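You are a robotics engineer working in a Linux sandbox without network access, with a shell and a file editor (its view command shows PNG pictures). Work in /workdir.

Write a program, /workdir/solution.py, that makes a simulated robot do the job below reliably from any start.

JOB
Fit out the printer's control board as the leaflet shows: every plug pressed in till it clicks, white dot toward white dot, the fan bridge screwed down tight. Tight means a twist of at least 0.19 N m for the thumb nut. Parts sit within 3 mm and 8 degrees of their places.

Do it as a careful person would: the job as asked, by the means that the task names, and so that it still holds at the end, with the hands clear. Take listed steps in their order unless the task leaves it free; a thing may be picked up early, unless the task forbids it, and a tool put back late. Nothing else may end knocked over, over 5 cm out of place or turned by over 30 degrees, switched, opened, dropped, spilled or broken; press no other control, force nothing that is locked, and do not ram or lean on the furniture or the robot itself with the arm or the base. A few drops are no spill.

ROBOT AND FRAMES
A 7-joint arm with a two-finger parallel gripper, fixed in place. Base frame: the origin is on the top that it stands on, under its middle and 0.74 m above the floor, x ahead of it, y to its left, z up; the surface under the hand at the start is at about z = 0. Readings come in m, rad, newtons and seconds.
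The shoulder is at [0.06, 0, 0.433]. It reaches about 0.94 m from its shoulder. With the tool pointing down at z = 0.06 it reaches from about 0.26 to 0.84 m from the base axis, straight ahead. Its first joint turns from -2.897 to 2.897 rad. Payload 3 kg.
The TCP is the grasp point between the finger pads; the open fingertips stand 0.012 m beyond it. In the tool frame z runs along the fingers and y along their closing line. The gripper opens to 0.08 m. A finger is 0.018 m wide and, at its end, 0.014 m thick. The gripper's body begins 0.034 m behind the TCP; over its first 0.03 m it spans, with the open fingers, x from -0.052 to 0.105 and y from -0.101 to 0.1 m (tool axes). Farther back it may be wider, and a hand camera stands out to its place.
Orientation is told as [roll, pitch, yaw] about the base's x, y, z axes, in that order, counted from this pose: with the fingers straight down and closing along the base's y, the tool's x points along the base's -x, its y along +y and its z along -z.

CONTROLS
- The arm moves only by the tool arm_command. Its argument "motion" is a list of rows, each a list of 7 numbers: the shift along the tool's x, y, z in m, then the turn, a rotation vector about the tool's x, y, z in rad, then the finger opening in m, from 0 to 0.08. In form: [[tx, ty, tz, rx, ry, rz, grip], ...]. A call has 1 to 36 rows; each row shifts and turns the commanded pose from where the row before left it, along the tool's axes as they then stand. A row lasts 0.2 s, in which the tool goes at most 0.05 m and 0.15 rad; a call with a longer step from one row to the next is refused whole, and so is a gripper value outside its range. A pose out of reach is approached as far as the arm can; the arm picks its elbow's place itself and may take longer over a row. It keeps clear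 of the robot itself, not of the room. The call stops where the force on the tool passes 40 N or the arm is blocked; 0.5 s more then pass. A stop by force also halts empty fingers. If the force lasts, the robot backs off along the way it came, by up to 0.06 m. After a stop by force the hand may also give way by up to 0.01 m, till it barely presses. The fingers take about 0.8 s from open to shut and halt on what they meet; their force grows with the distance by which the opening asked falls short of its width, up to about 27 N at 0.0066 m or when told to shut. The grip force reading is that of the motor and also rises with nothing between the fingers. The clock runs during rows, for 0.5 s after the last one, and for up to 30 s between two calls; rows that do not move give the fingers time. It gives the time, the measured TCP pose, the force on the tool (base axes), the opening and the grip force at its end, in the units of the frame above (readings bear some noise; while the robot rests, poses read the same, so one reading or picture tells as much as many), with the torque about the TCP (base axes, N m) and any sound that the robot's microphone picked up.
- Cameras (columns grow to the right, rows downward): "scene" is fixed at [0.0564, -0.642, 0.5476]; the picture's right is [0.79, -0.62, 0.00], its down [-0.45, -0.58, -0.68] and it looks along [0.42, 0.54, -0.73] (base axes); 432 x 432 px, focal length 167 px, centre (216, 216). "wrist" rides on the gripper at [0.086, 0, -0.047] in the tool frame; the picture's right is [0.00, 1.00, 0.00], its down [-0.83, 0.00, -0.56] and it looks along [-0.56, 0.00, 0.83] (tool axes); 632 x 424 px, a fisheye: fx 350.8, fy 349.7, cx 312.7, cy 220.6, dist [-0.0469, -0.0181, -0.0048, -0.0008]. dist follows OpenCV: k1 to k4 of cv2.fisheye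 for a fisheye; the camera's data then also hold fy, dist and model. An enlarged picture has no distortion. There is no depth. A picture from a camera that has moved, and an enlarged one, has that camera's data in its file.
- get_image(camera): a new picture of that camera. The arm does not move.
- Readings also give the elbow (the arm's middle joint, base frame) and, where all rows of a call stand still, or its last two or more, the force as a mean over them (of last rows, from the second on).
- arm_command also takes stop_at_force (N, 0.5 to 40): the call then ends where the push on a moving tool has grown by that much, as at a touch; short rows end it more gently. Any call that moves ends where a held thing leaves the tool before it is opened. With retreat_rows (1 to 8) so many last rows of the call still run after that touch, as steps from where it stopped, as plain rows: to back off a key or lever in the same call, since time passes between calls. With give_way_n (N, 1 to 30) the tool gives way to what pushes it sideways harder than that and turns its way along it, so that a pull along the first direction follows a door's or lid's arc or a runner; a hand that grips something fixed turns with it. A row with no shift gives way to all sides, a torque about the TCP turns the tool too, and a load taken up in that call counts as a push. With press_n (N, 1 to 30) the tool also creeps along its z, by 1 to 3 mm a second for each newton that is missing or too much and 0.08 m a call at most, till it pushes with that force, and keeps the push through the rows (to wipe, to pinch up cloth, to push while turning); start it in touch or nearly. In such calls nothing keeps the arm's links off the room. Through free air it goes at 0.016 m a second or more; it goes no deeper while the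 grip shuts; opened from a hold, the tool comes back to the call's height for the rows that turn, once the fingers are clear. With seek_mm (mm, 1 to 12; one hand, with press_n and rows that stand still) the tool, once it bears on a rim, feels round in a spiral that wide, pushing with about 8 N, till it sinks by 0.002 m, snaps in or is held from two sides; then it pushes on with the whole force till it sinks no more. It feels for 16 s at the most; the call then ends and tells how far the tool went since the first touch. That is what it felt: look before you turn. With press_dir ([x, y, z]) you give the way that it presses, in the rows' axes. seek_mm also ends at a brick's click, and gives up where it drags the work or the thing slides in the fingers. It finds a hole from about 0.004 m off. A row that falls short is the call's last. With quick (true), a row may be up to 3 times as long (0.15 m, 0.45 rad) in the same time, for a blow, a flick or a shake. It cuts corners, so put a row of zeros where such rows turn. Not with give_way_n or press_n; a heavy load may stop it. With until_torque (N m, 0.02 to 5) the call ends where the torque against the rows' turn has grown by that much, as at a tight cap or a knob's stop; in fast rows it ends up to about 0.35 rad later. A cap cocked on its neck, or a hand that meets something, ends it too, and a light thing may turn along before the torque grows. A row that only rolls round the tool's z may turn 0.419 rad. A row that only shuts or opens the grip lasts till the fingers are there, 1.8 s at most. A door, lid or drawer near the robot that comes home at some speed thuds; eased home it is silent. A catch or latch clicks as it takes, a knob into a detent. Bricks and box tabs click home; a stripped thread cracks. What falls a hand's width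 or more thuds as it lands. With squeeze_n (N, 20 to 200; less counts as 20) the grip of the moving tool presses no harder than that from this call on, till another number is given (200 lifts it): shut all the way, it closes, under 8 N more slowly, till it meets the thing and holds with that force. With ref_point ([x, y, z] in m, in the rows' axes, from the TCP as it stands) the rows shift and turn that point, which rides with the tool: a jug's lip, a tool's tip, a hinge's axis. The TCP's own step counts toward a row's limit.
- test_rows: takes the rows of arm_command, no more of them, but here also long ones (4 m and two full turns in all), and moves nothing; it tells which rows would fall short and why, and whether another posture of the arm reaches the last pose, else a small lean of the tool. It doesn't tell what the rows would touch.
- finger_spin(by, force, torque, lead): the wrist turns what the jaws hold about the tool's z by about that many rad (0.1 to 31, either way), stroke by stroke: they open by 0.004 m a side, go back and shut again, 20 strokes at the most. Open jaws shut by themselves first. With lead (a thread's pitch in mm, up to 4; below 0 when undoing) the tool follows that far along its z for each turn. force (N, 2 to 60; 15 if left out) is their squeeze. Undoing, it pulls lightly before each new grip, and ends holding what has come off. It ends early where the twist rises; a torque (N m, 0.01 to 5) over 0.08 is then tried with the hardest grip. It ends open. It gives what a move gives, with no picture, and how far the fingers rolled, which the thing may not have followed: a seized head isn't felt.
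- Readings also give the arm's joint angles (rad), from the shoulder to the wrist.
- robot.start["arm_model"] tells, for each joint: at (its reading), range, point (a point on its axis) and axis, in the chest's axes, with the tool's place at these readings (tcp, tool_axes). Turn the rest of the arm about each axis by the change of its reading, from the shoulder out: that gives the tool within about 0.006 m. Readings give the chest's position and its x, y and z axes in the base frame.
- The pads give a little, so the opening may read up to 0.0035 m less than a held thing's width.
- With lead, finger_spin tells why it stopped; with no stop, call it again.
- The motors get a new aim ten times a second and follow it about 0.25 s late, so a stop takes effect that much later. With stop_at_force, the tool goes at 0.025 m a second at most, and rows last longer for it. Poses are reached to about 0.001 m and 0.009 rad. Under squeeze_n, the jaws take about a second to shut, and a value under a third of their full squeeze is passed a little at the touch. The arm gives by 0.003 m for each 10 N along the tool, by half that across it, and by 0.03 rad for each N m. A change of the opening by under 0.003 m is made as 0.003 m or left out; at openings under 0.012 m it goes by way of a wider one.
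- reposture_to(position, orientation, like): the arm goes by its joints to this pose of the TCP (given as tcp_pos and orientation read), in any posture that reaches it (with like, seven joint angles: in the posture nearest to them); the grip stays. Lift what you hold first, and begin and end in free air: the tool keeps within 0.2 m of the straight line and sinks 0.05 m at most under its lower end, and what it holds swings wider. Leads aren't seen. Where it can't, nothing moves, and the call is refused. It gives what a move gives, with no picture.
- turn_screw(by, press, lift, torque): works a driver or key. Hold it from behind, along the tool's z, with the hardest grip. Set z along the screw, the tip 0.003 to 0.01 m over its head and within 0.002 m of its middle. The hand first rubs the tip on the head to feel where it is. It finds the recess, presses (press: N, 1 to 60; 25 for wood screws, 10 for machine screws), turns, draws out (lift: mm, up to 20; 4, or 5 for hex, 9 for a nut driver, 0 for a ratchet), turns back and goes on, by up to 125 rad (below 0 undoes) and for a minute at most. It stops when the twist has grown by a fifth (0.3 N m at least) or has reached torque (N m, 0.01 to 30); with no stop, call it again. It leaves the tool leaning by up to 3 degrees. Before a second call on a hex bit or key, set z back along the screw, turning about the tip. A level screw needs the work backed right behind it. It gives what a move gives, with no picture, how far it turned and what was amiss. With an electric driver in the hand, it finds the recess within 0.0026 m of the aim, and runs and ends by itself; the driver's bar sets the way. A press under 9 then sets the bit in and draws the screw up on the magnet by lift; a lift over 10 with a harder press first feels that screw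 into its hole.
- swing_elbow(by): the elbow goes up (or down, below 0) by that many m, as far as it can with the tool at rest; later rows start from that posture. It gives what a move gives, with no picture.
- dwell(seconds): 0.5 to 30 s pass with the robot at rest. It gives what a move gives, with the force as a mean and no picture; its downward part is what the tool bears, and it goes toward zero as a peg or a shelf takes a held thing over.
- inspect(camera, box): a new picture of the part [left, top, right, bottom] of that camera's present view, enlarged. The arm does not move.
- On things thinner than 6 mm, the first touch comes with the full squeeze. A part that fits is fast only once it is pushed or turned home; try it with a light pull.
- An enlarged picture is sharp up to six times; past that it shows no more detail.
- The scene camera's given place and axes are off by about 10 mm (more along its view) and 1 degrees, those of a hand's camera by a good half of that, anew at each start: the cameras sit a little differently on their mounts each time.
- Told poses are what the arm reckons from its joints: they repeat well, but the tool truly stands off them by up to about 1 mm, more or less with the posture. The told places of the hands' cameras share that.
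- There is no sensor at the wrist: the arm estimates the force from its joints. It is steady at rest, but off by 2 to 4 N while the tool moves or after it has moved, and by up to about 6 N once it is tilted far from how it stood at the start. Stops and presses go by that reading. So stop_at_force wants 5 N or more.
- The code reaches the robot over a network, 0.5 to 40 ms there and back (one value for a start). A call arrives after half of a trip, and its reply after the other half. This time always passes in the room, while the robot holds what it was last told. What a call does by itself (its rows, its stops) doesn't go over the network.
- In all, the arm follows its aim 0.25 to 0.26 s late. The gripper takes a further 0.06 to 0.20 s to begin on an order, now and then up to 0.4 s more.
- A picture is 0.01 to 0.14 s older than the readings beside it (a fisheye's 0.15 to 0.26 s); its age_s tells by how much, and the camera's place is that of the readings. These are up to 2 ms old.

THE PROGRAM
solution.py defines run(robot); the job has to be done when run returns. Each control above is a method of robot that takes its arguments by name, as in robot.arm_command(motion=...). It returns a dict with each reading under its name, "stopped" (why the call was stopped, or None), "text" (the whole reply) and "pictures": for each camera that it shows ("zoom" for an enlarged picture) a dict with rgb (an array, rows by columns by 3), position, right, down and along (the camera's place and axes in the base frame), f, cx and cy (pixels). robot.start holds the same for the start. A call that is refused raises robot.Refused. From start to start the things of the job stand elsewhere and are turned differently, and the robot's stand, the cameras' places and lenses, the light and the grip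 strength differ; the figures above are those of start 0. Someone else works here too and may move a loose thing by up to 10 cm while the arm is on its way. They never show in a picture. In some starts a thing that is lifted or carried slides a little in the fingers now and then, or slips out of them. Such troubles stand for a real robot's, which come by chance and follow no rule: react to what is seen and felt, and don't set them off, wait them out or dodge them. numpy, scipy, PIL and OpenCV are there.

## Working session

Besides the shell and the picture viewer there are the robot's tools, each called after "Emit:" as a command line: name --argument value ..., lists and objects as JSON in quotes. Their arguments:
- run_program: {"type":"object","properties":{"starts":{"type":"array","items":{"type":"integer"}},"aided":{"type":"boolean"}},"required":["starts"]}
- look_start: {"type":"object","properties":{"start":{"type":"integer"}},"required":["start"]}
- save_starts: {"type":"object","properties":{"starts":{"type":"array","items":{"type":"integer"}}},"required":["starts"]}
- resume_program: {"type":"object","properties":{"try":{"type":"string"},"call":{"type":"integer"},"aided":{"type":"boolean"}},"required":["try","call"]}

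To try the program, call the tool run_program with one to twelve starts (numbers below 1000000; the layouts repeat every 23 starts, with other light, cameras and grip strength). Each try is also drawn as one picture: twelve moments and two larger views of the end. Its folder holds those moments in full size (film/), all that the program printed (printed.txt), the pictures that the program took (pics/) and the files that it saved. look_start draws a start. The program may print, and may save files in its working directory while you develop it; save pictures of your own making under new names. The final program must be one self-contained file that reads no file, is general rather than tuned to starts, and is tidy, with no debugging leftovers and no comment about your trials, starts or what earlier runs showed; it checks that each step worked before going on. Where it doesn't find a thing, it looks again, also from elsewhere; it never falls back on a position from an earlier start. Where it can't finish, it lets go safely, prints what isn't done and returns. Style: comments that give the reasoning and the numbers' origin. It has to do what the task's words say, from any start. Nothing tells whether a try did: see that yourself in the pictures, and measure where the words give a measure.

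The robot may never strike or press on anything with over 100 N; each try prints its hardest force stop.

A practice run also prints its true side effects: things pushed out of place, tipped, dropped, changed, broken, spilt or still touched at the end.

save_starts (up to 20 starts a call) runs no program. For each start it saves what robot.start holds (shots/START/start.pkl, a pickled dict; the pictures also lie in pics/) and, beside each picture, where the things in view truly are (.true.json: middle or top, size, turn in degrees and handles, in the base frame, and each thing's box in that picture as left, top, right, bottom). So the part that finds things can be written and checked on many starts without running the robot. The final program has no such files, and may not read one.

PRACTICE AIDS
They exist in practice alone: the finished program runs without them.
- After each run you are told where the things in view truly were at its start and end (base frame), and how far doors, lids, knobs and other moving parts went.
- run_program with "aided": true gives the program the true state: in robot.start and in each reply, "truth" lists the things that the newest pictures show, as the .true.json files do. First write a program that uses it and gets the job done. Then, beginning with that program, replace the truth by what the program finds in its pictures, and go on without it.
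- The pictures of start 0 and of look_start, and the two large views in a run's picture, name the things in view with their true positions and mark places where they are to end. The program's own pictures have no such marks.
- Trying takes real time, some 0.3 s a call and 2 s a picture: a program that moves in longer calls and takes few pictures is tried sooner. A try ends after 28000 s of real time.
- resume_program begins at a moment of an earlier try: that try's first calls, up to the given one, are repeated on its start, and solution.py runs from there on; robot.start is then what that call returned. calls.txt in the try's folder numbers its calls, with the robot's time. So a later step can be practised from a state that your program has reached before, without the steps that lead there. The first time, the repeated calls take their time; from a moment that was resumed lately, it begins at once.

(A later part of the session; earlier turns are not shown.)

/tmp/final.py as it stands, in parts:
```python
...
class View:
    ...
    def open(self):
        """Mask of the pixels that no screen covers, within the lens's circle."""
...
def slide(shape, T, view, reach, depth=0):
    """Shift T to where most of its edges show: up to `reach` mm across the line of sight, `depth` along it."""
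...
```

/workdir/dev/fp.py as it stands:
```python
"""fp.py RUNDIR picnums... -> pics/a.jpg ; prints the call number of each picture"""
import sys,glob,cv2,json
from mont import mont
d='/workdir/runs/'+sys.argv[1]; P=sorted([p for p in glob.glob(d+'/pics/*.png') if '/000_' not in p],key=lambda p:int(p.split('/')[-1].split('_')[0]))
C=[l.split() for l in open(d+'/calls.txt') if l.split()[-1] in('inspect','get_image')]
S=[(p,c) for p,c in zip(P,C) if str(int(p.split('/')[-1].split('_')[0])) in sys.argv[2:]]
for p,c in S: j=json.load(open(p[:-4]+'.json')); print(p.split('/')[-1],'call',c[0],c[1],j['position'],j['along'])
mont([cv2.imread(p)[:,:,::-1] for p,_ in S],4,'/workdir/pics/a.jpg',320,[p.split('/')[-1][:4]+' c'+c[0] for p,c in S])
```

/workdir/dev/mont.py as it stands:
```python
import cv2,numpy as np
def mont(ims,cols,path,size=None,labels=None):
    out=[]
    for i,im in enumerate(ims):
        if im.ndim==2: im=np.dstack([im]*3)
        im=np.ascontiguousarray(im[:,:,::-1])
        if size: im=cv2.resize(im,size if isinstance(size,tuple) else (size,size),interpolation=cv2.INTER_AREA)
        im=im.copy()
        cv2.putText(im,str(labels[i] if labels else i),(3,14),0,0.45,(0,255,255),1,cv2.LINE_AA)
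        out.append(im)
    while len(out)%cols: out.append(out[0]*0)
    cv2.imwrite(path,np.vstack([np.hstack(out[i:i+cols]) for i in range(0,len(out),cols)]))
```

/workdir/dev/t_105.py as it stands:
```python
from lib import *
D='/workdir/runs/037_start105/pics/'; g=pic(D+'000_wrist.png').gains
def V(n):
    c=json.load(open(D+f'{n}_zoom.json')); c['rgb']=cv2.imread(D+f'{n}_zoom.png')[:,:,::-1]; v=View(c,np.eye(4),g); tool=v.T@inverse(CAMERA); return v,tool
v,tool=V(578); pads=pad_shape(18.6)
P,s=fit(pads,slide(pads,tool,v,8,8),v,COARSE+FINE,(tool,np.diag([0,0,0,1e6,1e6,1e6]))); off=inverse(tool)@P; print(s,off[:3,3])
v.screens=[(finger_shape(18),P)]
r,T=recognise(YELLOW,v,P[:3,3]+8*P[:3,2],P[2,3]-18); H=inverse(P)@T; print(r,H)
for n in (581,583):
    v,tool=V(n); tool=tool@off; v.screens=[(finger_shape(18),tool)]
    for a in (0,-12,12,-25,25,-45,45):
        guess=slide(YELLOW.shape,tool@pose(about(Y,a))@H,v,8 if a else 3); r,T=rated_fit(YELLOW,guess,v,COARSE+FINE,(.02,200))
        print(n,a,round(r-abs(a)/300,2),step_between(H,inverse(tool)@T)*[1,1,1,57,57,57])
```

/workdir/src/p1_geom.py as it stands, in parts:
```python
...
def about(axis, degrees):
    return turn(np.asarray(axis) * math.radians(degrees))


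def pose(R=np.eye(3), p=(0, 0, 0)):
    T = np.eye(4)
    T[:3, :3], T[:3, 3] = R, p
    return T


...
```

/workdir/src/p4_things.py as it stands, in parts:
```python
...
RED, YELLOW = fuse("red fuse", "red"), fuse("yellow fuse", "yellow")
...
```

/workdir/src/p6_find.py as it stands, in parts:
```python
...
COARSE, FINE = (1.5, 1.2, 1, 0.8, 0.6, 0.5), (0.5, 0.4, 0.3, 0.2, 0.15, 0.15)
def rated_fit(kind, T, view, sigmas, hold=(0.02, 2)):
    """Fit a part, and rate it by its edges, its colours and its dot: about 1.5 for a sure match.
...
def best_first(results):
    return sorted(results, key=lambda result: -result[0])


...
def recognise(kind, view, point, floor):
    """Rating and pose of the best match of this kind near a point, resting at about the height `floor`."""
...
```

```bash
cd /workdir/dev; python - <<'E'
s=open('t_105.py').read()
s=s.replace("r,T=recognise(YELLOW,v,P[:3,3]+8*P[:3,2],P[2,3]-18);","r,T=best_first(rated_fit(YELLOW,slide(YELLOW.shape,slide(YELLOW.shape,pose(about(Z,-135)@about(Y,a),P[:3,3]+8*P[:3,2]-14*Z),v,10,10),v,2,3),v,COARSE+FINE) for a in range(-20,21,5))[0];")
s=s.replace("slide(pads,tool,v,8,8)","slide(pads,tool,v,6,6)").replace("np.diag([0,0,0,1e6","np.diag([3,3,3,1e6")
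exec(s)
E
python fp.py 037_start102 280 288 293 297 301 304 307; awk '$1>=235{printf "%s:%s:%s ", $1,$2,substr($4,1,1)}' ../runs/037_start102/calls.txt
```

```text
0.6905250488043763 [-0.09 -0.   -0.01]
1.7695589512257552 [[ 0.73 -0.01 -0.69  0.57]
 [-0.01 -1.    0.   -0.3 ]
 [-0.69  0.01 -0.73 23.02]
 [ 0.    0.    0.    1.  ]]
581 0 1.71 [-0.26 -0.04  0.21  0.08 -0.3   0.15]
581 -12 1.44 [ -1.94  -0.03   1.23  -0.08 -10.87   0.12]
581 12 1.35 [ 2.67  0.02 -2.21 -0.04 10.34 -0.14]
581 -25 1.24 [ -3.17   0.     1.65  -0.38 -24.44   0.37]
581 25 1.3 [ 9.05 -0.06 -7.51  0.23 23.21  0.39]
581 -45 1.23 [ -8.93  -0.03   3.22   0.25 -44.74   0.66]
581 45 0.81 [ 12.44   0.3  -10.3    0.08  44.26   0.91]
583 0 0.88 [-4.08  0.31  1.73 -0.05  0.1  -0.01]
583 -12 0.97 [ -4.91   0.19   2.9   -0.12 -11.73   0.1 ]
583 12 0.94 [-1.63  0.37 -0.86  0.06 14.37  0.01]
583 -25 0.82 [ -7.24   0.22   3.4   -0.37 -24.65   0.24]
583 25 1.02 [ 3.13  0.35 -5.59  0.15 26.84 -0.05]
583 -45 0.95 [-13.22   0.66   2.66  -0.23 -45.55   0.51]
583 45 0.79 [ 14.47  -0.81 -14.8    0.07  41.51  -0.02]
280_zoom.png call 241 339.5 [0.235, -0.535, 0.0922] [-0.0022, 0.5559, -0.8312]
288_zoom.png call 248 349.6 [0.2366, -0.5365, 0.1265] [-0.0082, 0.5622, -0.8269]
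293_zoom.png call 252 366.9 [-0.0181, -0.1719, 0.1618] [0.3681, 0.2078, -0.9062]
297_wrist.png call 256 370.7 [-0.0785, -0.2042, 0.2987] [0.3697, 0.2047, -0.9063]
301_zoom.png call 259 385.7 [-0.0278, -0.1481, 0.1616] [0.417, 0.0711, -0.9061]
304_wrist.png call 262 388.4 [-0.0778, -0.2051, 0.2993] [0.3657, 0.2079, -0.9073]
307_zoom.png call 265 403.0 [-0.0276, -0.1491, 0.1614] [0.4169, 0.0708, -0.9062]
235:335.0:r 236:335.0:i 237:335.8:a 238:338.5:a 239:338.5:i 240:339.5:a 241:339.5:i 242:341.7:a 243:344.2:a 244:346.3:a 245:347.8:a 246:348.8:a 247:349.6:r 248:349.6:i 249:364.2:r 250:366.1:r 251:366.9:r 252:366.9:i 253:368.1:a 254:369.2:a 255:370.7:r 256:370.7:g 257:384.9:r 258:385.7:r 259:385.7:i 260:386.9:a 261:388.4:r 262:388.4:g 263:402.2:r 264:403.0:r 265:403.0:i 266:404.2:a 267:406.0:r 
```

View /workdir/pics/a.jpg

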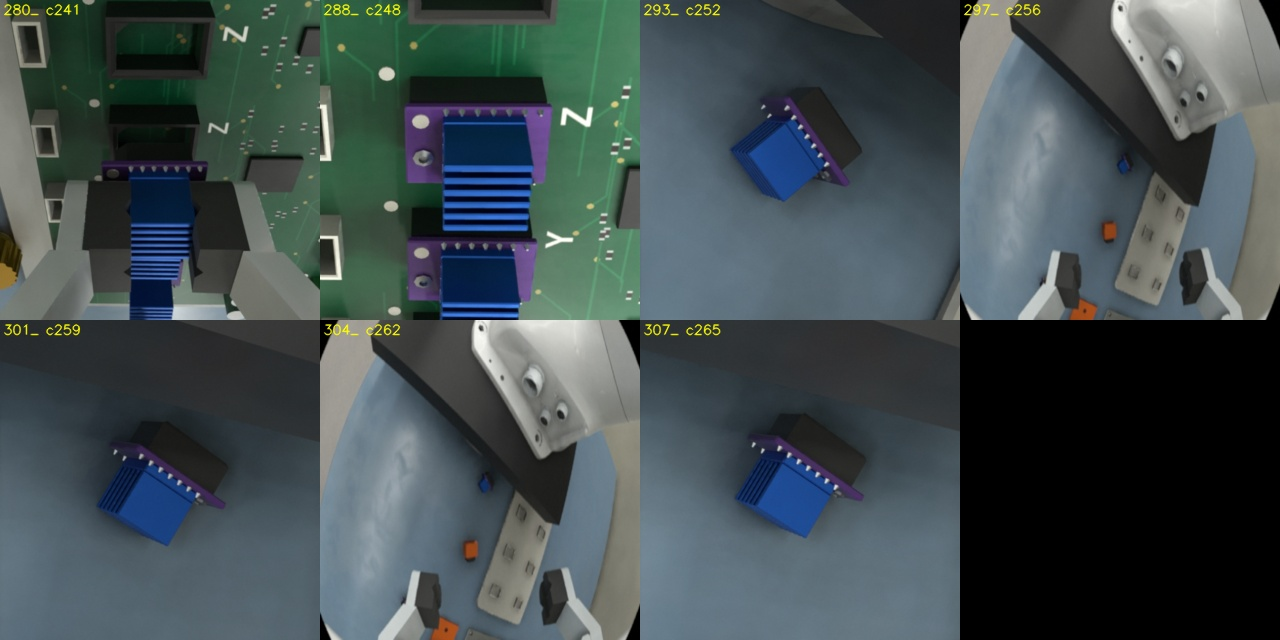

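```bash
cd /workdir/dev; python fp.py 037_start102 129 132 136 148 149 154 156 158; awk '$1>=108&&$1<=135{printf "%s:%s:%s ", $1,$2,substr($4,1,1)}' ../runs/037_start102/calls.txt; echo; awk '$1>=420&&$1<=470{printf "%s:%s:%s ", $1,$2,substr($4,1,1)}' ../runs/037_start106/calls.txt; echo; grep -n "green plug \[16" ../runs/035_start37/log.txt | cut -c1-150; grep -A3 "plan green plug purpose=shift" ../runs/035_start37/log.txt | sed 's/  */ /g' | cut -c1-200
```

```text
129_zoom.png call 108 135.5 [0.2356, -0.4723, 0.1267] [-0.0054, 0.5614, -0.8275]
132_zoom.png call 111 139.2 [0.1018, -0.3899, 0.1126] [0.4608, 0.5857, -0.6669]
136_zoom.png call 114 144.6 [0.1612, -0.3092, 0.179] [0.2425, -0.1349, -0.9608]
148_wrist.png call 124 160.4 [0.2262, -0.2675, 0.3299] [-0.0005, -0.0055, -1.0]
149_zoom.png call 125 160.5 [0.2263, -0.2674, 0.3298] [-0.0008, -0.0053, -1.0]
154_zoom.png call 129 167.2 [0.4055, -0.2156, 0.1137] [-0.099, -0.6794, -0.727]
156_zoom.png call 131 169.2 [0.4062, -0.1978, 0.1307] [-0.0776, -0.5207, -0.8503]
158_zoom.png call 133 171.3 [0.4053, -0.2154, 0.1142] [-0.0975, -0.679, -0.7276]
108:135.5:i 109:137.0:a 110:139.2:r 111:139.2:i 112:142.2:r 113:144.6:r 114:144.6:i 115:146.3:a 116:150.1:a 117:151.0:a 118:152.7:a 119:154.9:r 120:156.3:r 121:157.1:a 122:158.4:a 123:160.4:r 124:160.4:g 125:160.5:i 126:163.2:r 127:165.4:r 128:167.1:r 129:167.2:i 130:169.2:r 131:169.2:i 132:171.3:r 133:171.3:i 134:173.4:r 135:174.5:a 
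420:606.8:i 421:608.1:a 422:609.5:a 423:617.7:a 424:619.2:a 425:620.7:a 426:621.4:a 427:622.2:r 428:622.2:i 429:630.7:a 430:637.4:r 431:639.6:r 432:640.5:r 433:640.5:i 434:642.1:a 435:643.9:r 436:643.9:g 437:653.1:r 438:654.4:r 439:655.5:r 440:656.9:a 441:657.6:a 442:659.5:r 443:661.2:r 444:661.2:g 445:670.8:r 446:672.0:r 447:673.0:r 448:674.5:a 449:675.2:a 450:677.1:r 451:678.8:r 452:678.8:g 453:688.1:r 454:689.4:r 455:690.4:r 456:691.9:a 457:692.6:a 458:694.4:r 459:696.2:r 460:696.2:g 461:705.8:r 462:707.1:r 463:708.1:r 464:709.6:a 465:710.3:a 466:712.2:r 467:714.0:r 468:714.0:g 469:723.7:r 470:725.0:r 
36:[34 c44] examine green plug [165.8  39.1   8.9] up [ 1. -0.  0.] ratings=[1.58]
241:[236 c402] refit green plug [165.1  39.9   7.2] up [ 1. -0.  0.] ratings=[1.76 1.76] dot=0 change=[-0.3   0.58 -0.31 -0.25 -0.02  0.2 ] settle=0.2
[235 c396] plan green plug purpose=shift cost=22.93 lean=1 width=24.18 opening=40.18 tcp=[12.51 6.26 8.96] up=[-0.59 -0. -0.81] d=[357.23 137.75]
REFUSED reposture_to {'position': [0.17201567755765187, 0.03990327558700024, 0.08602391122098245], 'orientation': [-1.5786099602320718e-16, -0.6283185307179586, 3.141592653589793], 'like': [-0.8462734
REFUSED reposture_to {'position': [0.17201567755765187, 0.03990327558700024, 0.08602391122098245], 'orientation': [-1.5786099602320718e-16, -0.6283185307179586, 3.141592653589793], 'like': [-0.8462734
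REFUSED reposture_to {'position': [0.17201567755765187, 0.03990327558700024, 0.08602391122098245], 'orientation': [-1.5786099602320718e-16, -0.6283185307179586, 3.141592653589793], 'like': [-0.8462734
--
[237 c402] plan green plug purpose=shift cost=22.64 lean=1 width=24.15 opening=40.15 tcp=[12.51 6.24 8.89] up=[-0.59 -0. -0.81] d=[2.81 1.19]
[238 c405] grip off=[ 2.29 -0.27 -0.07] width=21.1 want=24.15 force=[-0.2 -0.6 -1.2] ff=27.9
[239 c414] set lean=0 left=0.7 off=[ 1.37 -0.12 0.06] force=[ 1.3 -0.5 -0.2]
[240 c416] plan green plug purpose=stand cost=6.77 lean=2 width=15.1 opening=31.1 tcp=[ 9.11 -0.05 22.19] up=[ 0.78 0. -0.63] d=[ 18.24 104.67]
```

View /workdir/pics/a.jpg

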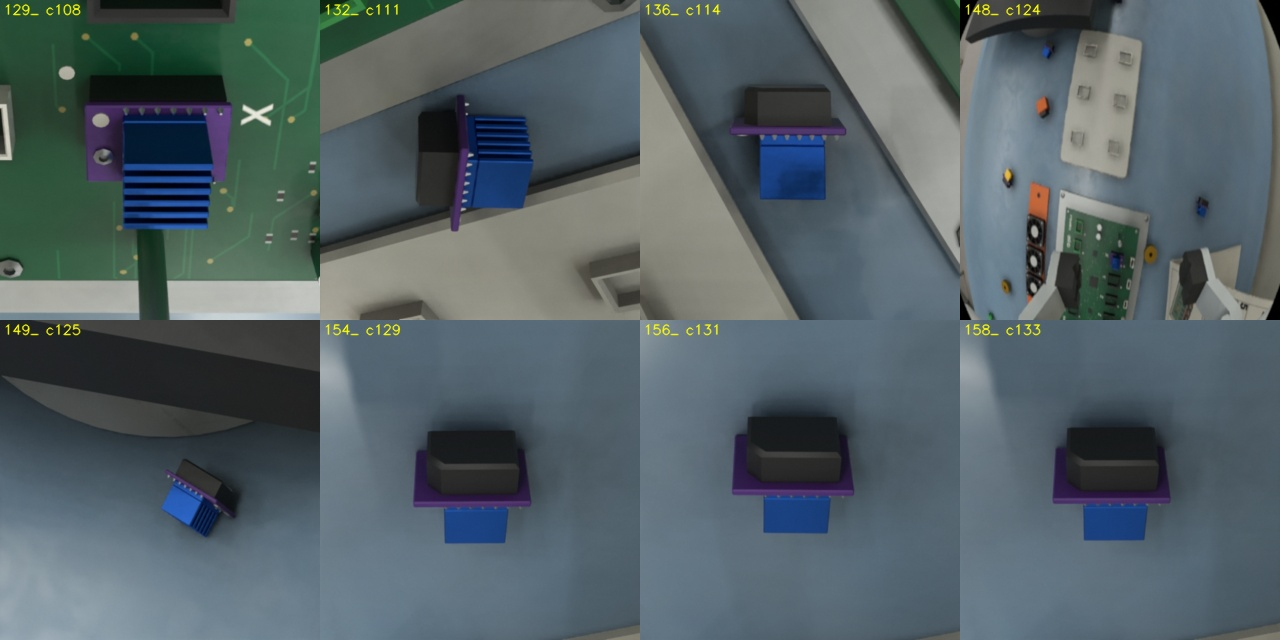

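```bash
cd /workdir; wc -l src/*.py; ls runs | tail -5
```

```text
   204 src/p1_geom.py
    77 src/p2_kin.py
    73 src/p3_coll.py
   175 src/p4_things.py
   195 src/p5_view.py
   227 src/p6_find.py
   259 src/p7_arm.py
   413 src/p8_bench.py
   259 src/p9_plan.py
   466 src/pa_job.py
  2348 total
037_start107
037_start108
037_start109
037_start110
037_start111
```

```bash
cd /workdir; cat src/p7_arm.py
```

```text
# ----------------------------------------------------------------------------------------------
# Moving the arm and taking pictures
# ----------------------------------------------------------------------------------------------

CAMERA = pose(turn((-0.4682, -0.4686, 1.5196)), (85.8, -0.23, -46.6))    # as told, in the tool frame
CARRY_HEIGHT = 68   # under the hand and its load: the posts, the tallest things on the board, reach 55
TOUCH = 7.0         # N; the force reading is off by up to 4 N in motion
GIVE = 0.33         # mm by which the arm gives for each newton
WIDE = 60           # an opening through which the camera sees what is under the hand
SHARPEST = 6.0      # enlargement beyond which no more detail shows


class Mishap(Exception):
    """A step did not work out; the caller looks at what is there now and plans again."""


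class NoWay(Mishap):
    """There is no clear way to a pose."""


class Lost(Mishap):
    """A part can't be found, or can't be got at."""


class Arm:
    def __init__(self, robot):
        self.robot = robot
        self.reading = robot.start
        self.aim = self.pose                # the commanded pose, from which rows count
        self.grip = min(self.width, 80)     # the commanded opening
        self.load = np.zeros((0, 16))       # boxes of what is held, in the tool frame
        self.mount = np.eye(4)
        self.heard = ""
        self.obstacles = lambda: np.vstack([TABLE, STAND])
        self.wide = View(robot.start["pictures"]["wrist"])

    @property
    def pose(self):
        roll, pitch, yaw = self.reading["orientation"]
        return pose(turn(yaw * Z) @ turn(pitch * Y) @ turn(roll * X) @ FINGERS_DOWN,
                    1000 * np.array(self.reading["tcp_pos"]))

    @property
    def joints(self):
        return np.array(self.reading["joint angles"])

    @property
    def width(self):
        return 1000 * self.reading["width"]

    @property
    def force(self):
        return np.array(self.reading["contact_force"])

    @property
    def clicked(self):
        return "snap" in self.heard

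    def call(self, control, **arguments):
        """Run a control that moves; gives why it stopped early, or None."""
        try:
            self.reading = getattr(self.robot, control)(**arguments)
        except self.robot.Refused as refusal:
            self.aim = self.pose
            raise NoWay(f"the robot refused: {refusal}") from None
        self.heard += str(self.reading.get("heard") or "")
        stopped = self.reading["stopped"]
        if stopped:
            self.aim = self.pose
            if "left the tool" in stopped:
                raise Mishap(stopped)
        return stopped

    def line(self, goal, step=25.0, **options):
        """Move straight to the pose `goal`, `step` mm a row."""
        distance, angle = apart(self.aim, goal)
        n = min(36, max(1, math.ceil(distance / step), math.ceil(angle / 7)))
        shift = (goal[:3, 3] - self.aim[:3, 3]) / n
        spin = turn_vector(self.aim[:3, :3].T @ goal[:3, :3]) / n
        rows = [[*(shift @ self.aim[:3, :3] @ turn(i * spin) / 1000), *spin, self.grip / 1000] for i in range(n)]
        self.aim = goal
        stopped = self.call("arm_command", motion=np.array(rows).tolist(), **options)
        if apart(self.pose, self.aim)[0] > 4 + GIVE * norm(self.force):
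            self.aim, stopped = self.pose, "the arm fell short"
        return stopped

    def shift(self, by, step=25.0, **options):
        return self.line(shifted(self.aim, by), step, **options)

    def feel(self, goal, step=4.0):
        """Move to `goal`, or till something is touched; gives the height left. A stop is tried twice."""
        for _ in range(2):
            if not self.line(goal, step, stop_at_force=TOUCH) or self.pose[2, 3] < goal[2, 3] + 4:
                break
            step = min(step, 2.0)
        return self.pose[2, 3] - goal[2, 3]

    def press(self, force, **options):
        """Press straight down with that force for two seconds."""
        if not self.rest(10, press_n=force, press_dir=(-self.aim[2, :3]).tolist(), **options):
            self.aim = shifted(self.pose, -GIVE * self.force[2] * Z)

    def over(self, tool):
        """The pose straight over `tool` at which the hand and its load pass over all parts."""
        return shifted(tool, max(CARRY_HEIGHT - lowest(placed(self.body(), tool), Z), 12) * Z)

    def rest(self, rows=1, **options):
        return self.call("arm_command", motion=[[0, 0, 0, 0, 0, 0, float(self.grip) / 1000]] * rows, **options)

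    def set_grip(self, opening):
        if abs(opening - self.grip) > 0.1:
            self.grip = opening
            self.rest()

    def open_wide(self, *tools):
        """Open the fingers, so that the camera sees between them, as far as there is room here and at these poses."""
        obstacles = self.obstacles()
        for opening in (WIDE, 48, 36, 24):
            if all(gap(placed(fingers(opening), T), obstacles) > 1 for T in (self.pose, *tools)):
                break
        self.set_grip(opening)

    def body(self):
        """Boxes of all that rides with the tool."""
        return np.vstack([HAND, fingers(max(self.grip, self.width)), self.load])

    def best_posture(self, T, obstacles, near=None, pull=0.25):
        """The easiest posture for T whose forearm is clear, and its cost; or (None, inf)."""
        # The robot keeps the camera and the block opposite to it this far from its trunk.
        if any(gap(piece[None], TRUNK, least) < least for piece, least in zip(placed(OUTRIGGERS, T), (27, 19))):
            return None, math.inf
        options = postures(T)
        near = self.joints if near is None else near
        costs = strain(options) + pull * norm(options - near, axis=1)
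        for i in np.argsort(costs)[:40:8]:
            if gap(forearm(options[i])[1], obstacles, 5) > 0:
                return options[i], costs[i]
        return None, math.inf

    def _leg_ok(self, a, b, body, obstacles, room):
        """Whether the joint-space line from a to b is clear and stays near the tool's straight line."""
        n = max(3, math.ceil(abs(b - a).max() / 0.05))
        start, end = forward(a)[0][:3, 3], forward(b)[0][:3, 3]
        for share in sorted(np.arange(1, n + 1) / n, key=lambda s: (s * 4) % 1):
            T, links = forearm(a + share * (b - a))
            bulge = norm(T[:3, 3] - start - share * (end - start))
            sag = min(start[2], end[2]) - T[2, 3]
            # The robot allows 200 and 50; less is wanted with a load, and near the table.
            if bulge > (70 if len(self.load) else 150) or sag > (40 if T[2, 3] > 110 else 8):
                return False
            if gap(np.vstack([placed(body, T), links]), obstacles, room) < room:
                return False
        return True

    def _legs(self, a, b, check, depth):
        """Postures that lead from a to b, halving the way and pulling its middle onto the line."""
        if check(a, b):
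            return [b]
        if depth == 0:
            return None
        middle = (a + b) / 2
        ends = np.array([forward(q)[0][:3, 3] - SHOULDER for q in (a, b)])
        point = ends.mean(0)
        point[:2] *= max(1, min(norm(ends[:, :2], axis=1).mean(), 330) / norm(point[:2]))   # round the trunk
        options = postures(pose(forward(middle)[0][:3, :3], point + SHOULDER + 5 * depth * Z))
        if len(options) and abs(options - middle).max(1).min() < 0.8:
            middle = options[norm(options - middle, axis=1).argmin()]
        first = self._legs(a, middle, check, depth - 1)
        second = first and self._legs(middle, b, check, depth - 1)
        return first + second if second else None

    def route(self, start, goal):
        """The lowest clear list of postures from `start` to `goal`, over the top of all parts; or None."""
        body, obstacles = self.body(), self.obstacles()

        def room(q):
            T, links = forearm(q)
            return gap(np.vstack([placed(body, T), links]), obstacles)

        def raised(q, height):
            T = forward(q)[0]
            out = (T[:3, 3] - SHOULDER) * [1, 1, 0]
            rise = max(0, height - lowest(placed(body, T), Z))
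            inward = np.clip(norm(out) - np.clip(norm(out), 350, 650), -rise, rise) * min(1, height / 200)
            options = postures(shifted(T, rise * Z - inward * unit(out)))
            return options[norm(options - q, axis=1).argmin()] if rise > 4 and len(options) else q

        if room(goal) < -3:         # more than the boxes' padding
            return None
        for height, depth in ((CARRY_HEIGHT, 3), (110, 2), (170, 3), (260, 3), (380, 3)):
            stops, path = [start, raised(start, height), raised(goal, height), goal], []
            for a, b in zip(stops, stops[1:]):
                if a is not b:
                    least = min(room(a), room(b))
                    least = min(8, 0.6 * least, least) - 1
                    legs = self._legs(a, b, lambda p, q: self._leg_ok(p, q, body, obstacles, least), depth)
                    if legs is None:
                        break
                    path += legs
            else:
                return path
        return None

    def travel(self, goal, posture=None):
        """Go to the pose `goal` through free air."""
        if posture is None:
            posture = self.best_posture(goal, self.obstacles())[0]
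        path = posture is not None and self.route(self.joints, posture)
        if not path:
            raise NoWay("no clear way to the next pose")
        self.follow(path, goal)

    def follow(self, path, goal):
        """Go through these postures to `goal`. Long turns go in legs, and a load in short ones, which are slower."""
        stops = [self.joints]
        for q in path:
            length = apart(forward(stops[-1])[0], forward(q)[0])[0] if len(self.load) else 0
            n = 1 + int(max(length / 75, abs(q - stops[-1]).max() / 1.4))
            stops += list(np.linspace(stops[-1], q, n + 1)[1:])
        for q in stops[1:]:
            self.reposture(q, goal if q is stops[-1] else forward(q)[0])

    def reposture(self, q, T, halvings=2):
        """Go by the joints to the posture q, which has the tool at T; where that is refused, by halves or by rows."""
        R, self.aim = T[:3, :3] @ FINGERS_DOWN, T
        angles = [math.atan2(R[2, 1], R[2, 2]), -math.asin(np.clip(R[2, 0], -1, 1)), math.atan2(R[1, 0], R[0, 0])]
        try:
            stopped = self.call("reposture_to", position=(T[:3, 3] / 1000).tolist(), orientation=angles,
                                like=q.tolist())
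        except NoWay:
            if halvings:
                middle = (self.joints + q) / 2
                self.reposture(middle, forward(middle)[0], halvings - 1)
                return self.reposture(q, T, halvings - 1)
            stopped = self.line(T, 15, stop_at_force=2 * TOUCH)
        if stopped:
            raise Mishap(stopped)

    def sight(self, tool=None):
        """The wrist camera at this tool pose, as a view that is good for its geometry only."""
        view = copy.copy(self.wide)
        view.told = (self.pose if tool is None else tool) @ CAMERA
        view.remount(self.mount)
        return view

    def picture(self, points=None):
        """The wrist camera's whole picture, or an enlarged one that takes in these points."""
        if points is None:
            picture = self.robot.get_image(camera="wrist")["pictures"]["wrist"]
        else:
            pixels, size = self.sight().project(points), self.wide.size
            middle = np.clip((pixels.min(0) + pixels.max(0)) / 2, 20, size - 20)
            half = max(np.ptp(pixels, axis=0).max() / 2, 0.42 * size[0] / SHARPEST)
            window = np.r_[np.maximum(middle - half, 0), np.minimum(middle + half, size)].round().astype(int)
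            picture = self.robot.inspect(camera="wrist", box=window.tolist())["pictures"]["zoom"]
        view = View(picture, self.mount, self.wide.gains)
        view.truth = self.robot.truth  # DEBUG
        view.screens = [(finger_shape(round(self.width)), self.pose)]
        return view
```

```bash
cd /workdir; sed -n 1,260p src/pa_job.py
```

```text
# ----------------------------------------------------------------------------------------------
# The job
# ----------------------------------------------------------------------------------------------

PUSH = 28           # N; plugs take up to about 25
TIGHT = 0.26        # N m: the 0.19 asked for, and the 0.07 by which the reading wanders in a short roll
NUT_SQUEEZE = 35    # N; the pads slip on a nut at about 0.01 N m for each newton, which spares its thread
STROKE = 72         # degrees that the fingers can turn beside the fans


class Job:
    def __init__(self, robot):
        self.arm = Arm(robot)
        self.bench = Bench(self.arm)
        self.part = None            # the part that is being worked on
        self.in_hand = None         # its pose in the tool frame, while it is held
        self.as_taken = None        # the same, as reckoned from where it lay
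        self.done = 0               # steps
        self.loose_nuts = 0         # that are on their thread but didn't prove tight

    # Taking a part and setting it down

    def hover(self, tool, posture):
        """Bring the hand over a pose, in a posture from which it can go down to it."""
        goal = self.arm.over(tool)
        options = postures(goal)
        if not len(options):
            raise NoWay("that is out of reach")
        self.arm.travel(goal, options[norm(options - posture, axis=1).argmin()])

    def rise(self):
        self.arm.line(self.arm.over(self.arm.aim), 12)

    def planners(self, kind, slot):
        """What may be moved next: strays on the board, then a part of this kind, else what may be in its way."""
        bench = self.bench
        wanted = sorted(bench.loose(kind), key=lambda part: (part is not self.part, norm(part.middle - slot[:3, 3])))
        for part in bench.loose():
            if part is not wanted[0] and bench.floor_at(part.middle) == BOARD_TOP:
                yield Planner(bench, part, slot, aside=True)
        yield from (Planner(bench, part, slot) for part in wanted)
        for part in wanted:
            for other in Planner(bench, part, slot, alone=True).hindrances():
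                yield Planner(bench, other, slot, aside=True)
        yield from (Planner(bench, part, slot, slack=slack) for slack in (1.5, 3) for part in wanted)

    @contextlib.contextmanager
    def trying(self, move):
        """If what is done within fails, grips like this one count for worse from then on."""
        self.bench.failed_grips.append(move.tool)
        yield
        self.bench.failed_grips.pop()

    def approach(self, planner):
        """Bring the open hand over the part and settle on a move from a close-up of it; None if there is none."""
        arm, part = self.arm, planner.part
        for looks in range(4):
            for move in itertools.islice(planner.moves(), 8):
                distance, angle = apart(arm.pose, arm.over(move.tool))
                DEBUG("plan", kind=part.kind, purpose=move.purpose + "*" * planner.aside, cost=move.cost, lean=move.lean, width=move.width, opening=move.opening, tcp=move.grasp[:3, 3], up=move.tool[2, :3], d=[distance, angle])
                if looks and distance < 25 and angle < 20 and abs(arm.joints - move.posture).max() < 0.6:
                    return move
                with contextlib.suppress(NoWay), self.trying(move):
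                    arm.open_wide(arm.over(move.tool))
                    self.hover(move.tool, move.posture)
                    break
            else:
                return None
            hidden = self.bench.hidden(part, part.T, arm.pose) > 0.3
            if looks == 3 or (looks and hidden):
                return move
            self.part = part
            if hidden:
                self.bench.look_closely(part)
            arm.open_wide()
            if not self.bench.refit(part):
                raise Mishap(f"the {part.kind.name} isn't where it was")

    def take(self, move):
        arm, kind = self.arm, self.part.kind
        arm.grip = move.opening
        if arm.line(arm.over(move.tool)) or arm.feel(move.tool) > 2.5:
            DEBUG("down", stopped=arm.reading["stopped"], off=step_between(move.tool, arm.pose)[:3], force=arm.force)
            raise Mishap(f"the hand didn't get down to the {kind.name}")
        arm.set_grip(0)
        DEBUG("grip", off=step_between(move.tool, arm.pose)[:3], width=arm.width, want=move.width, force=arm.force, ff=arm.reading["finger_force"])
        if not (1 if move.purpose is SHIFT else max(1, move.width - 4)) < arm.width < move.width + 2:
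            arm.set_grip(move.opening)
            raise Mishap(f"the fingers missed the {kind.name}")
        self.in_hand = inverse(arm.pose) @ move.tool @ inverse(move.grasp)
        self.in_hand[1, 3] = inverse(move.grasp)[1, 3]      # the jaws centre it
        self.as_taken, arm.load = self.in_hand, placed(kind.boxes, self.in_hand)
        self.rise()

    def see_held(self, also=np.zeros((0, 3))):
        """Measure how the part sits in the fingers; gives the picture, which also shows these points, or None."""
        arm, kind = self.arm, self.part.kind
        if arm.width < 0.6:
            raise Mishap(f"the {kind.name} is gone from the fingers")
        tool = arm.pose
        view = self.bench.picture(np.vstack([surroundings(kind, tool @ self.in_hand, 8), also]))
        results = []
        for a in (0, -12, 12, -25, 25, -45, 45):    # it may have slid, and turned about the closing line
            guess = slide(kind.shape, tool @ pose(about(Y, a)) @ self.in_hand, view, 8 if a else 3)
            rating, T = rated_fit(kind, guess, view, COARSE + FINE, (0.02, 200))
            results.append((rating - abs(a) / 300, T))
            if rating > (1.0 if kind is SPACER else 1.3):
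                break
        rating, T = best_first(results)[0]
        DEBUG("held", view, kind, T, ratings=[r[0] for r in results], change=step_between(self.in_hand, inverse(tool) @ T) * [1, 1, 1, 57, 57, 57])
        if rating < 0.8:
            return None
        if kind.round:      # its turn about its own axis can't be seen
            T = T @ pose(about(Z, heading((inverse(T) @ tool @ self.in_hand)[:, 0])))
        # One picture tells its distance to about 1.5 mm; if it hasn't slid, where it lay tells that twice as well.
        middle = apply(T, kind.shape.middle)
        sight, change = unit(middle - view.eye), middle - apply(tool @ self.as_taken, kind.shape.middle)
        if norm(np.cross(sight, change)) < 1.8 and abs(sight @ change) < 4.5:
            T = shifted(T, -0.7 * (sight @ change) * sight)
        DEBUG("depth", along=sight @ change, across=norm(np.cross(sight, change)))
        self.in_hand, self.part.T = inverse(tool) @ T, T
        arm.load = placed(kind.boxes, self.in_hand)
        return view

    def carry(self, move):
        """Bring the held part over its goal; on the way it is no obstacle."""
        if self.part in self.bench.parts:
            self.bench.parts.remove(self.part)
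        self.hover(move.goal @ move.grasp, move.goal_posture)

    def set_down(self, move):
        arm, part, kind = self.arm, self.part, self.part.kind
        self.carry(move)
        seen = move.purpose is not SHIFT and self.see_held() is not None
        grasp, hand = inverse(self.in_hand), np.vstack([HAND, fingers(move.width)])
        for lean in range(90):
            goal = leaning(kind, move.up, grasp[:3, 2], lean)
            yaw = heading(arm.pose[:3, 1]) - heading((goal @ grasp)[:3, 1])
            goal = pose(about(Z, yaw), move.goal[:3, 3] * [1, 1, 0]) @ goal
            spare = lowest(placed(hand, goal @ grasp), Z) - 0.5
            if spare > 0:
                break
        arm.line(arm.over(goal @ grasp))
        # A part whose seat in the fingers isn't known goes down till it touches.
        left = arm.feel(shifted(goal @ grasp, (0 if seen else -min(spare, 10)) * Z), 3)
        DEBUG("set", lean=lean, left=left, off=step_between(goal @ grasp, arm.pose)[:3], force=arm.force)
        if seen and left > 8:
            self.bench.bare[norm(apply(self.bench.board, WORK_AREA) - goal[:3, 3], axis=1) < 90] -= 0.5
            raise Mishap(f"something is in the way of the {kind.name}")
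        self.let_go(arm.width + 16)
        part.T = pose(swing(goal[:3, :3] @ move.up, Z) @ goal[:3, :3], goal[:3, 3])
        part.T[2, 3] -= apply(part.T, kind.shape.corners)[:, 2].min()
        part.moves += 1
        self.bench.parts.append(part)

    def let_go(self, opening):
        self.arm.set_grip(min(opening, 80))
        self.arm.load, self.in_hand = np.zeros((0, 16)), None
        self.rise()

    # Fitting a part

    def sight_place(self, view):
        """The board's pose as a picture from beside the held part has it, or None if it doesn't show there."""
        bench = self.bench
        fitted = [part for part in bench.parts if part.fitted]
        if self.part.kind is NUT:       # the bridge hides the board, and stands for it
            shape, T = next((BRIDGE.shape, part.T) for part in fitted if part.kind is BRIDGE)
        else:
            shape, T = BOARD, bench.board
        view.screens += [(part.kind.shape, part.T) for part in fitted + [self.part] if part.kind.shape is not shape]
        seen, score = fit(shape, slide(shape, T, view, 3), view, FINE, (T, np.diag([1, 1, 3, 1e5, 1e5, 1e5])))
        DEBUG("place", view, self.part.kind, self.part.T, _board=seen @ inverse(T) @ bench.board, score=score, board=step_between(T, seen) * [1, 1, 1, 57, 57, 57])
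        return seen @ inverse(T) @ bench.board if score > 0.36 and apart(seen, T)[0] < 4 else None

    def line_up(self, move, depth):
        """Hold the part squarely over its place, judged from pictures that show both; gives the tool's pose at home."""
        arm, bench = self.arm, self.bench
        place, sighted = inverse(bench.board) @ move.goal, False
        home = move.goal @ inverse(self.in_hand)
        arm.line(arm.over(home))
        for height in (depth + 9, depth + 3):
            # Each correction goes with a step down, as the joints stick in moves of a millimetre.
            if arm.feel(shifted(home, height * Z)) > 3:
                raise Mishap("something is in the way over the board")
            view = self.see_held(ball(move.goal[:3, 3], 36))
            board = None if view is None else self.sight_place(view)
            sighted |= board is not None
            true_home = (bench.board if board is None else board) @ place @ inverse(self.in_hand)
            DEBUG("lineup", off=step_between(arm.pose, shifted(true_home, height * Z)) * [1, 1, 1, 57, 57, 57], lag=step_between(arm.pose, arm.aim) * [1, 1, 1, 57, 57, 57])
            home = nudged(true_home, 0.5 * step_between(arm.pose, arm.aim) * [1, 1, 0, 1, 1, 1])
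        if not sighted and self.part.kind in (SPACER, BRIDGE, NUT):     # no click would tell that these are right
            raise Mishap("the board isn't where it was")
        return home

    def fit_part(self, planner, move, depth):
        arm, part, kind = self.arm, self.part, self.part.kind
        self.carry(move)
        if self.see_held() is None:
            raise Mishap(f"the {kind.name} can't be made out in the fingers")
        distance, angle = apart(move.grasp, inverse(self.in_hand))
        if distance > 3 or angle > 6:
            move.grasp, move.goal_posture = inverse(self.in_hand), None
            if not planner.can_fit(move, depth / 2):
                raise Mishap(f"the {kind.name} has slid in the fingers")
            self.carry(move)
        home = self.line_up(move, depth)
        arm.heard = ""
        left = arm.feel(shifted(home, -2 * Z), 1.5) - 2
        DEBUG("enter", left=left, off=step_between(home, arm.pose)[:3], force=arm.force, heard=arm.heard)
        part.T = level(move.goal, planner.slot[2, 3])
        if kind is NUT:
            self.screw_down()
        elif kind in (SPACER, BRIDGE):
            self.slip_on(home, left)
        else:
            self.plug_in(move, home, depth, left)
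        part.fitted = True
        self.bench.parts.append(part)

    def slip_on(self, home, left):
        """Get a spacer or the bridge all the way down the posts."""
        arm = self.arm
        if left > 2.5:
            arm.press(10, seek_mm=3)
            left = arm.feel(shifted(arm.aim, (home[2, 3] - 2 - arm.aim[2, 3]) * Z), 1.5) - 2
            DEBUG("seek", left=left, off=step_between(home, arm.pose)[:3], force=arm.force)
        if left > 2.5:
            raise Mishap(f"the {self.part.kind.name} didn't go down the post")
        self.let_go(arm.width + 10)

    def find_socket(self, home, depth, left):
        """Tap round with a thin plug that has missed its socket, off whose narrow rim a spiral would slide."""
        arm, shifts = self.arm, [(1.5, 0), (-1.5, 0), (0.7, 1.5), (-0.7, -1.5), (2.5, -1), (-2.5, 1)]
        # In the socket it sticks part way; beside it, it goes down to the board.
        while not arm.clicked and not -SEAT / 2 < left < 2.6 + depth / 2:
            if not shifts:
                raise Mishap(f"the {self.part.kind.name} didn't find its socket")
            there = shifted(home, self.bench.board[:3, :2] @ shifts.pop(0))
            arm.shift((depth + 7 - left) * Z)
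            arm.line(shifted(there, (depth + 3) * Z))
            left = arm.feel(shifted(there, -2 * Z), 1.5) - 2
            DEBUG("tap", left=left, off=step_between(home, arm.pose)[:3], force=arm.force, heard=arm.heard)

    def plug_in(self, move, home, depth, left):
        """Press a plug home till it clicks."""
        arm, thin = self.arm, not self.part.kind.lean
        if thin:
            self.find_socket(home, depth, left)
        if move.grasp[2, 2] < -0.95:
            arm.press(PUSH, **({"seek_mm": 3} if left > depth - 2 and not thin else {}))
        else:
            # A leaning hand is close to the board, so its push is limited by distance. The shift
            # to the side lets the plug come upright as it goes in.
            arm.shift((home[2, 3] - 5 - arm.aim[2, 3]) * Z - 12 * move.goal[:3, 2] * [1, 1, 0], 1, stop_at_force=22)
        DEBUG("press", off=step_between(home, arm.pose)[:3], force=arm.force, heard=arm.heard, stopped=arm.reading["stopped"])
        entered = arm.pose[2, 3] - home[2, 3] < depth - 1.5
        if not arm.clicked and not entered:
            raise Mishap(f"the {self.part.kind.name} didn't go into its socket")
        self.let_go(arm.width + 8)
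```

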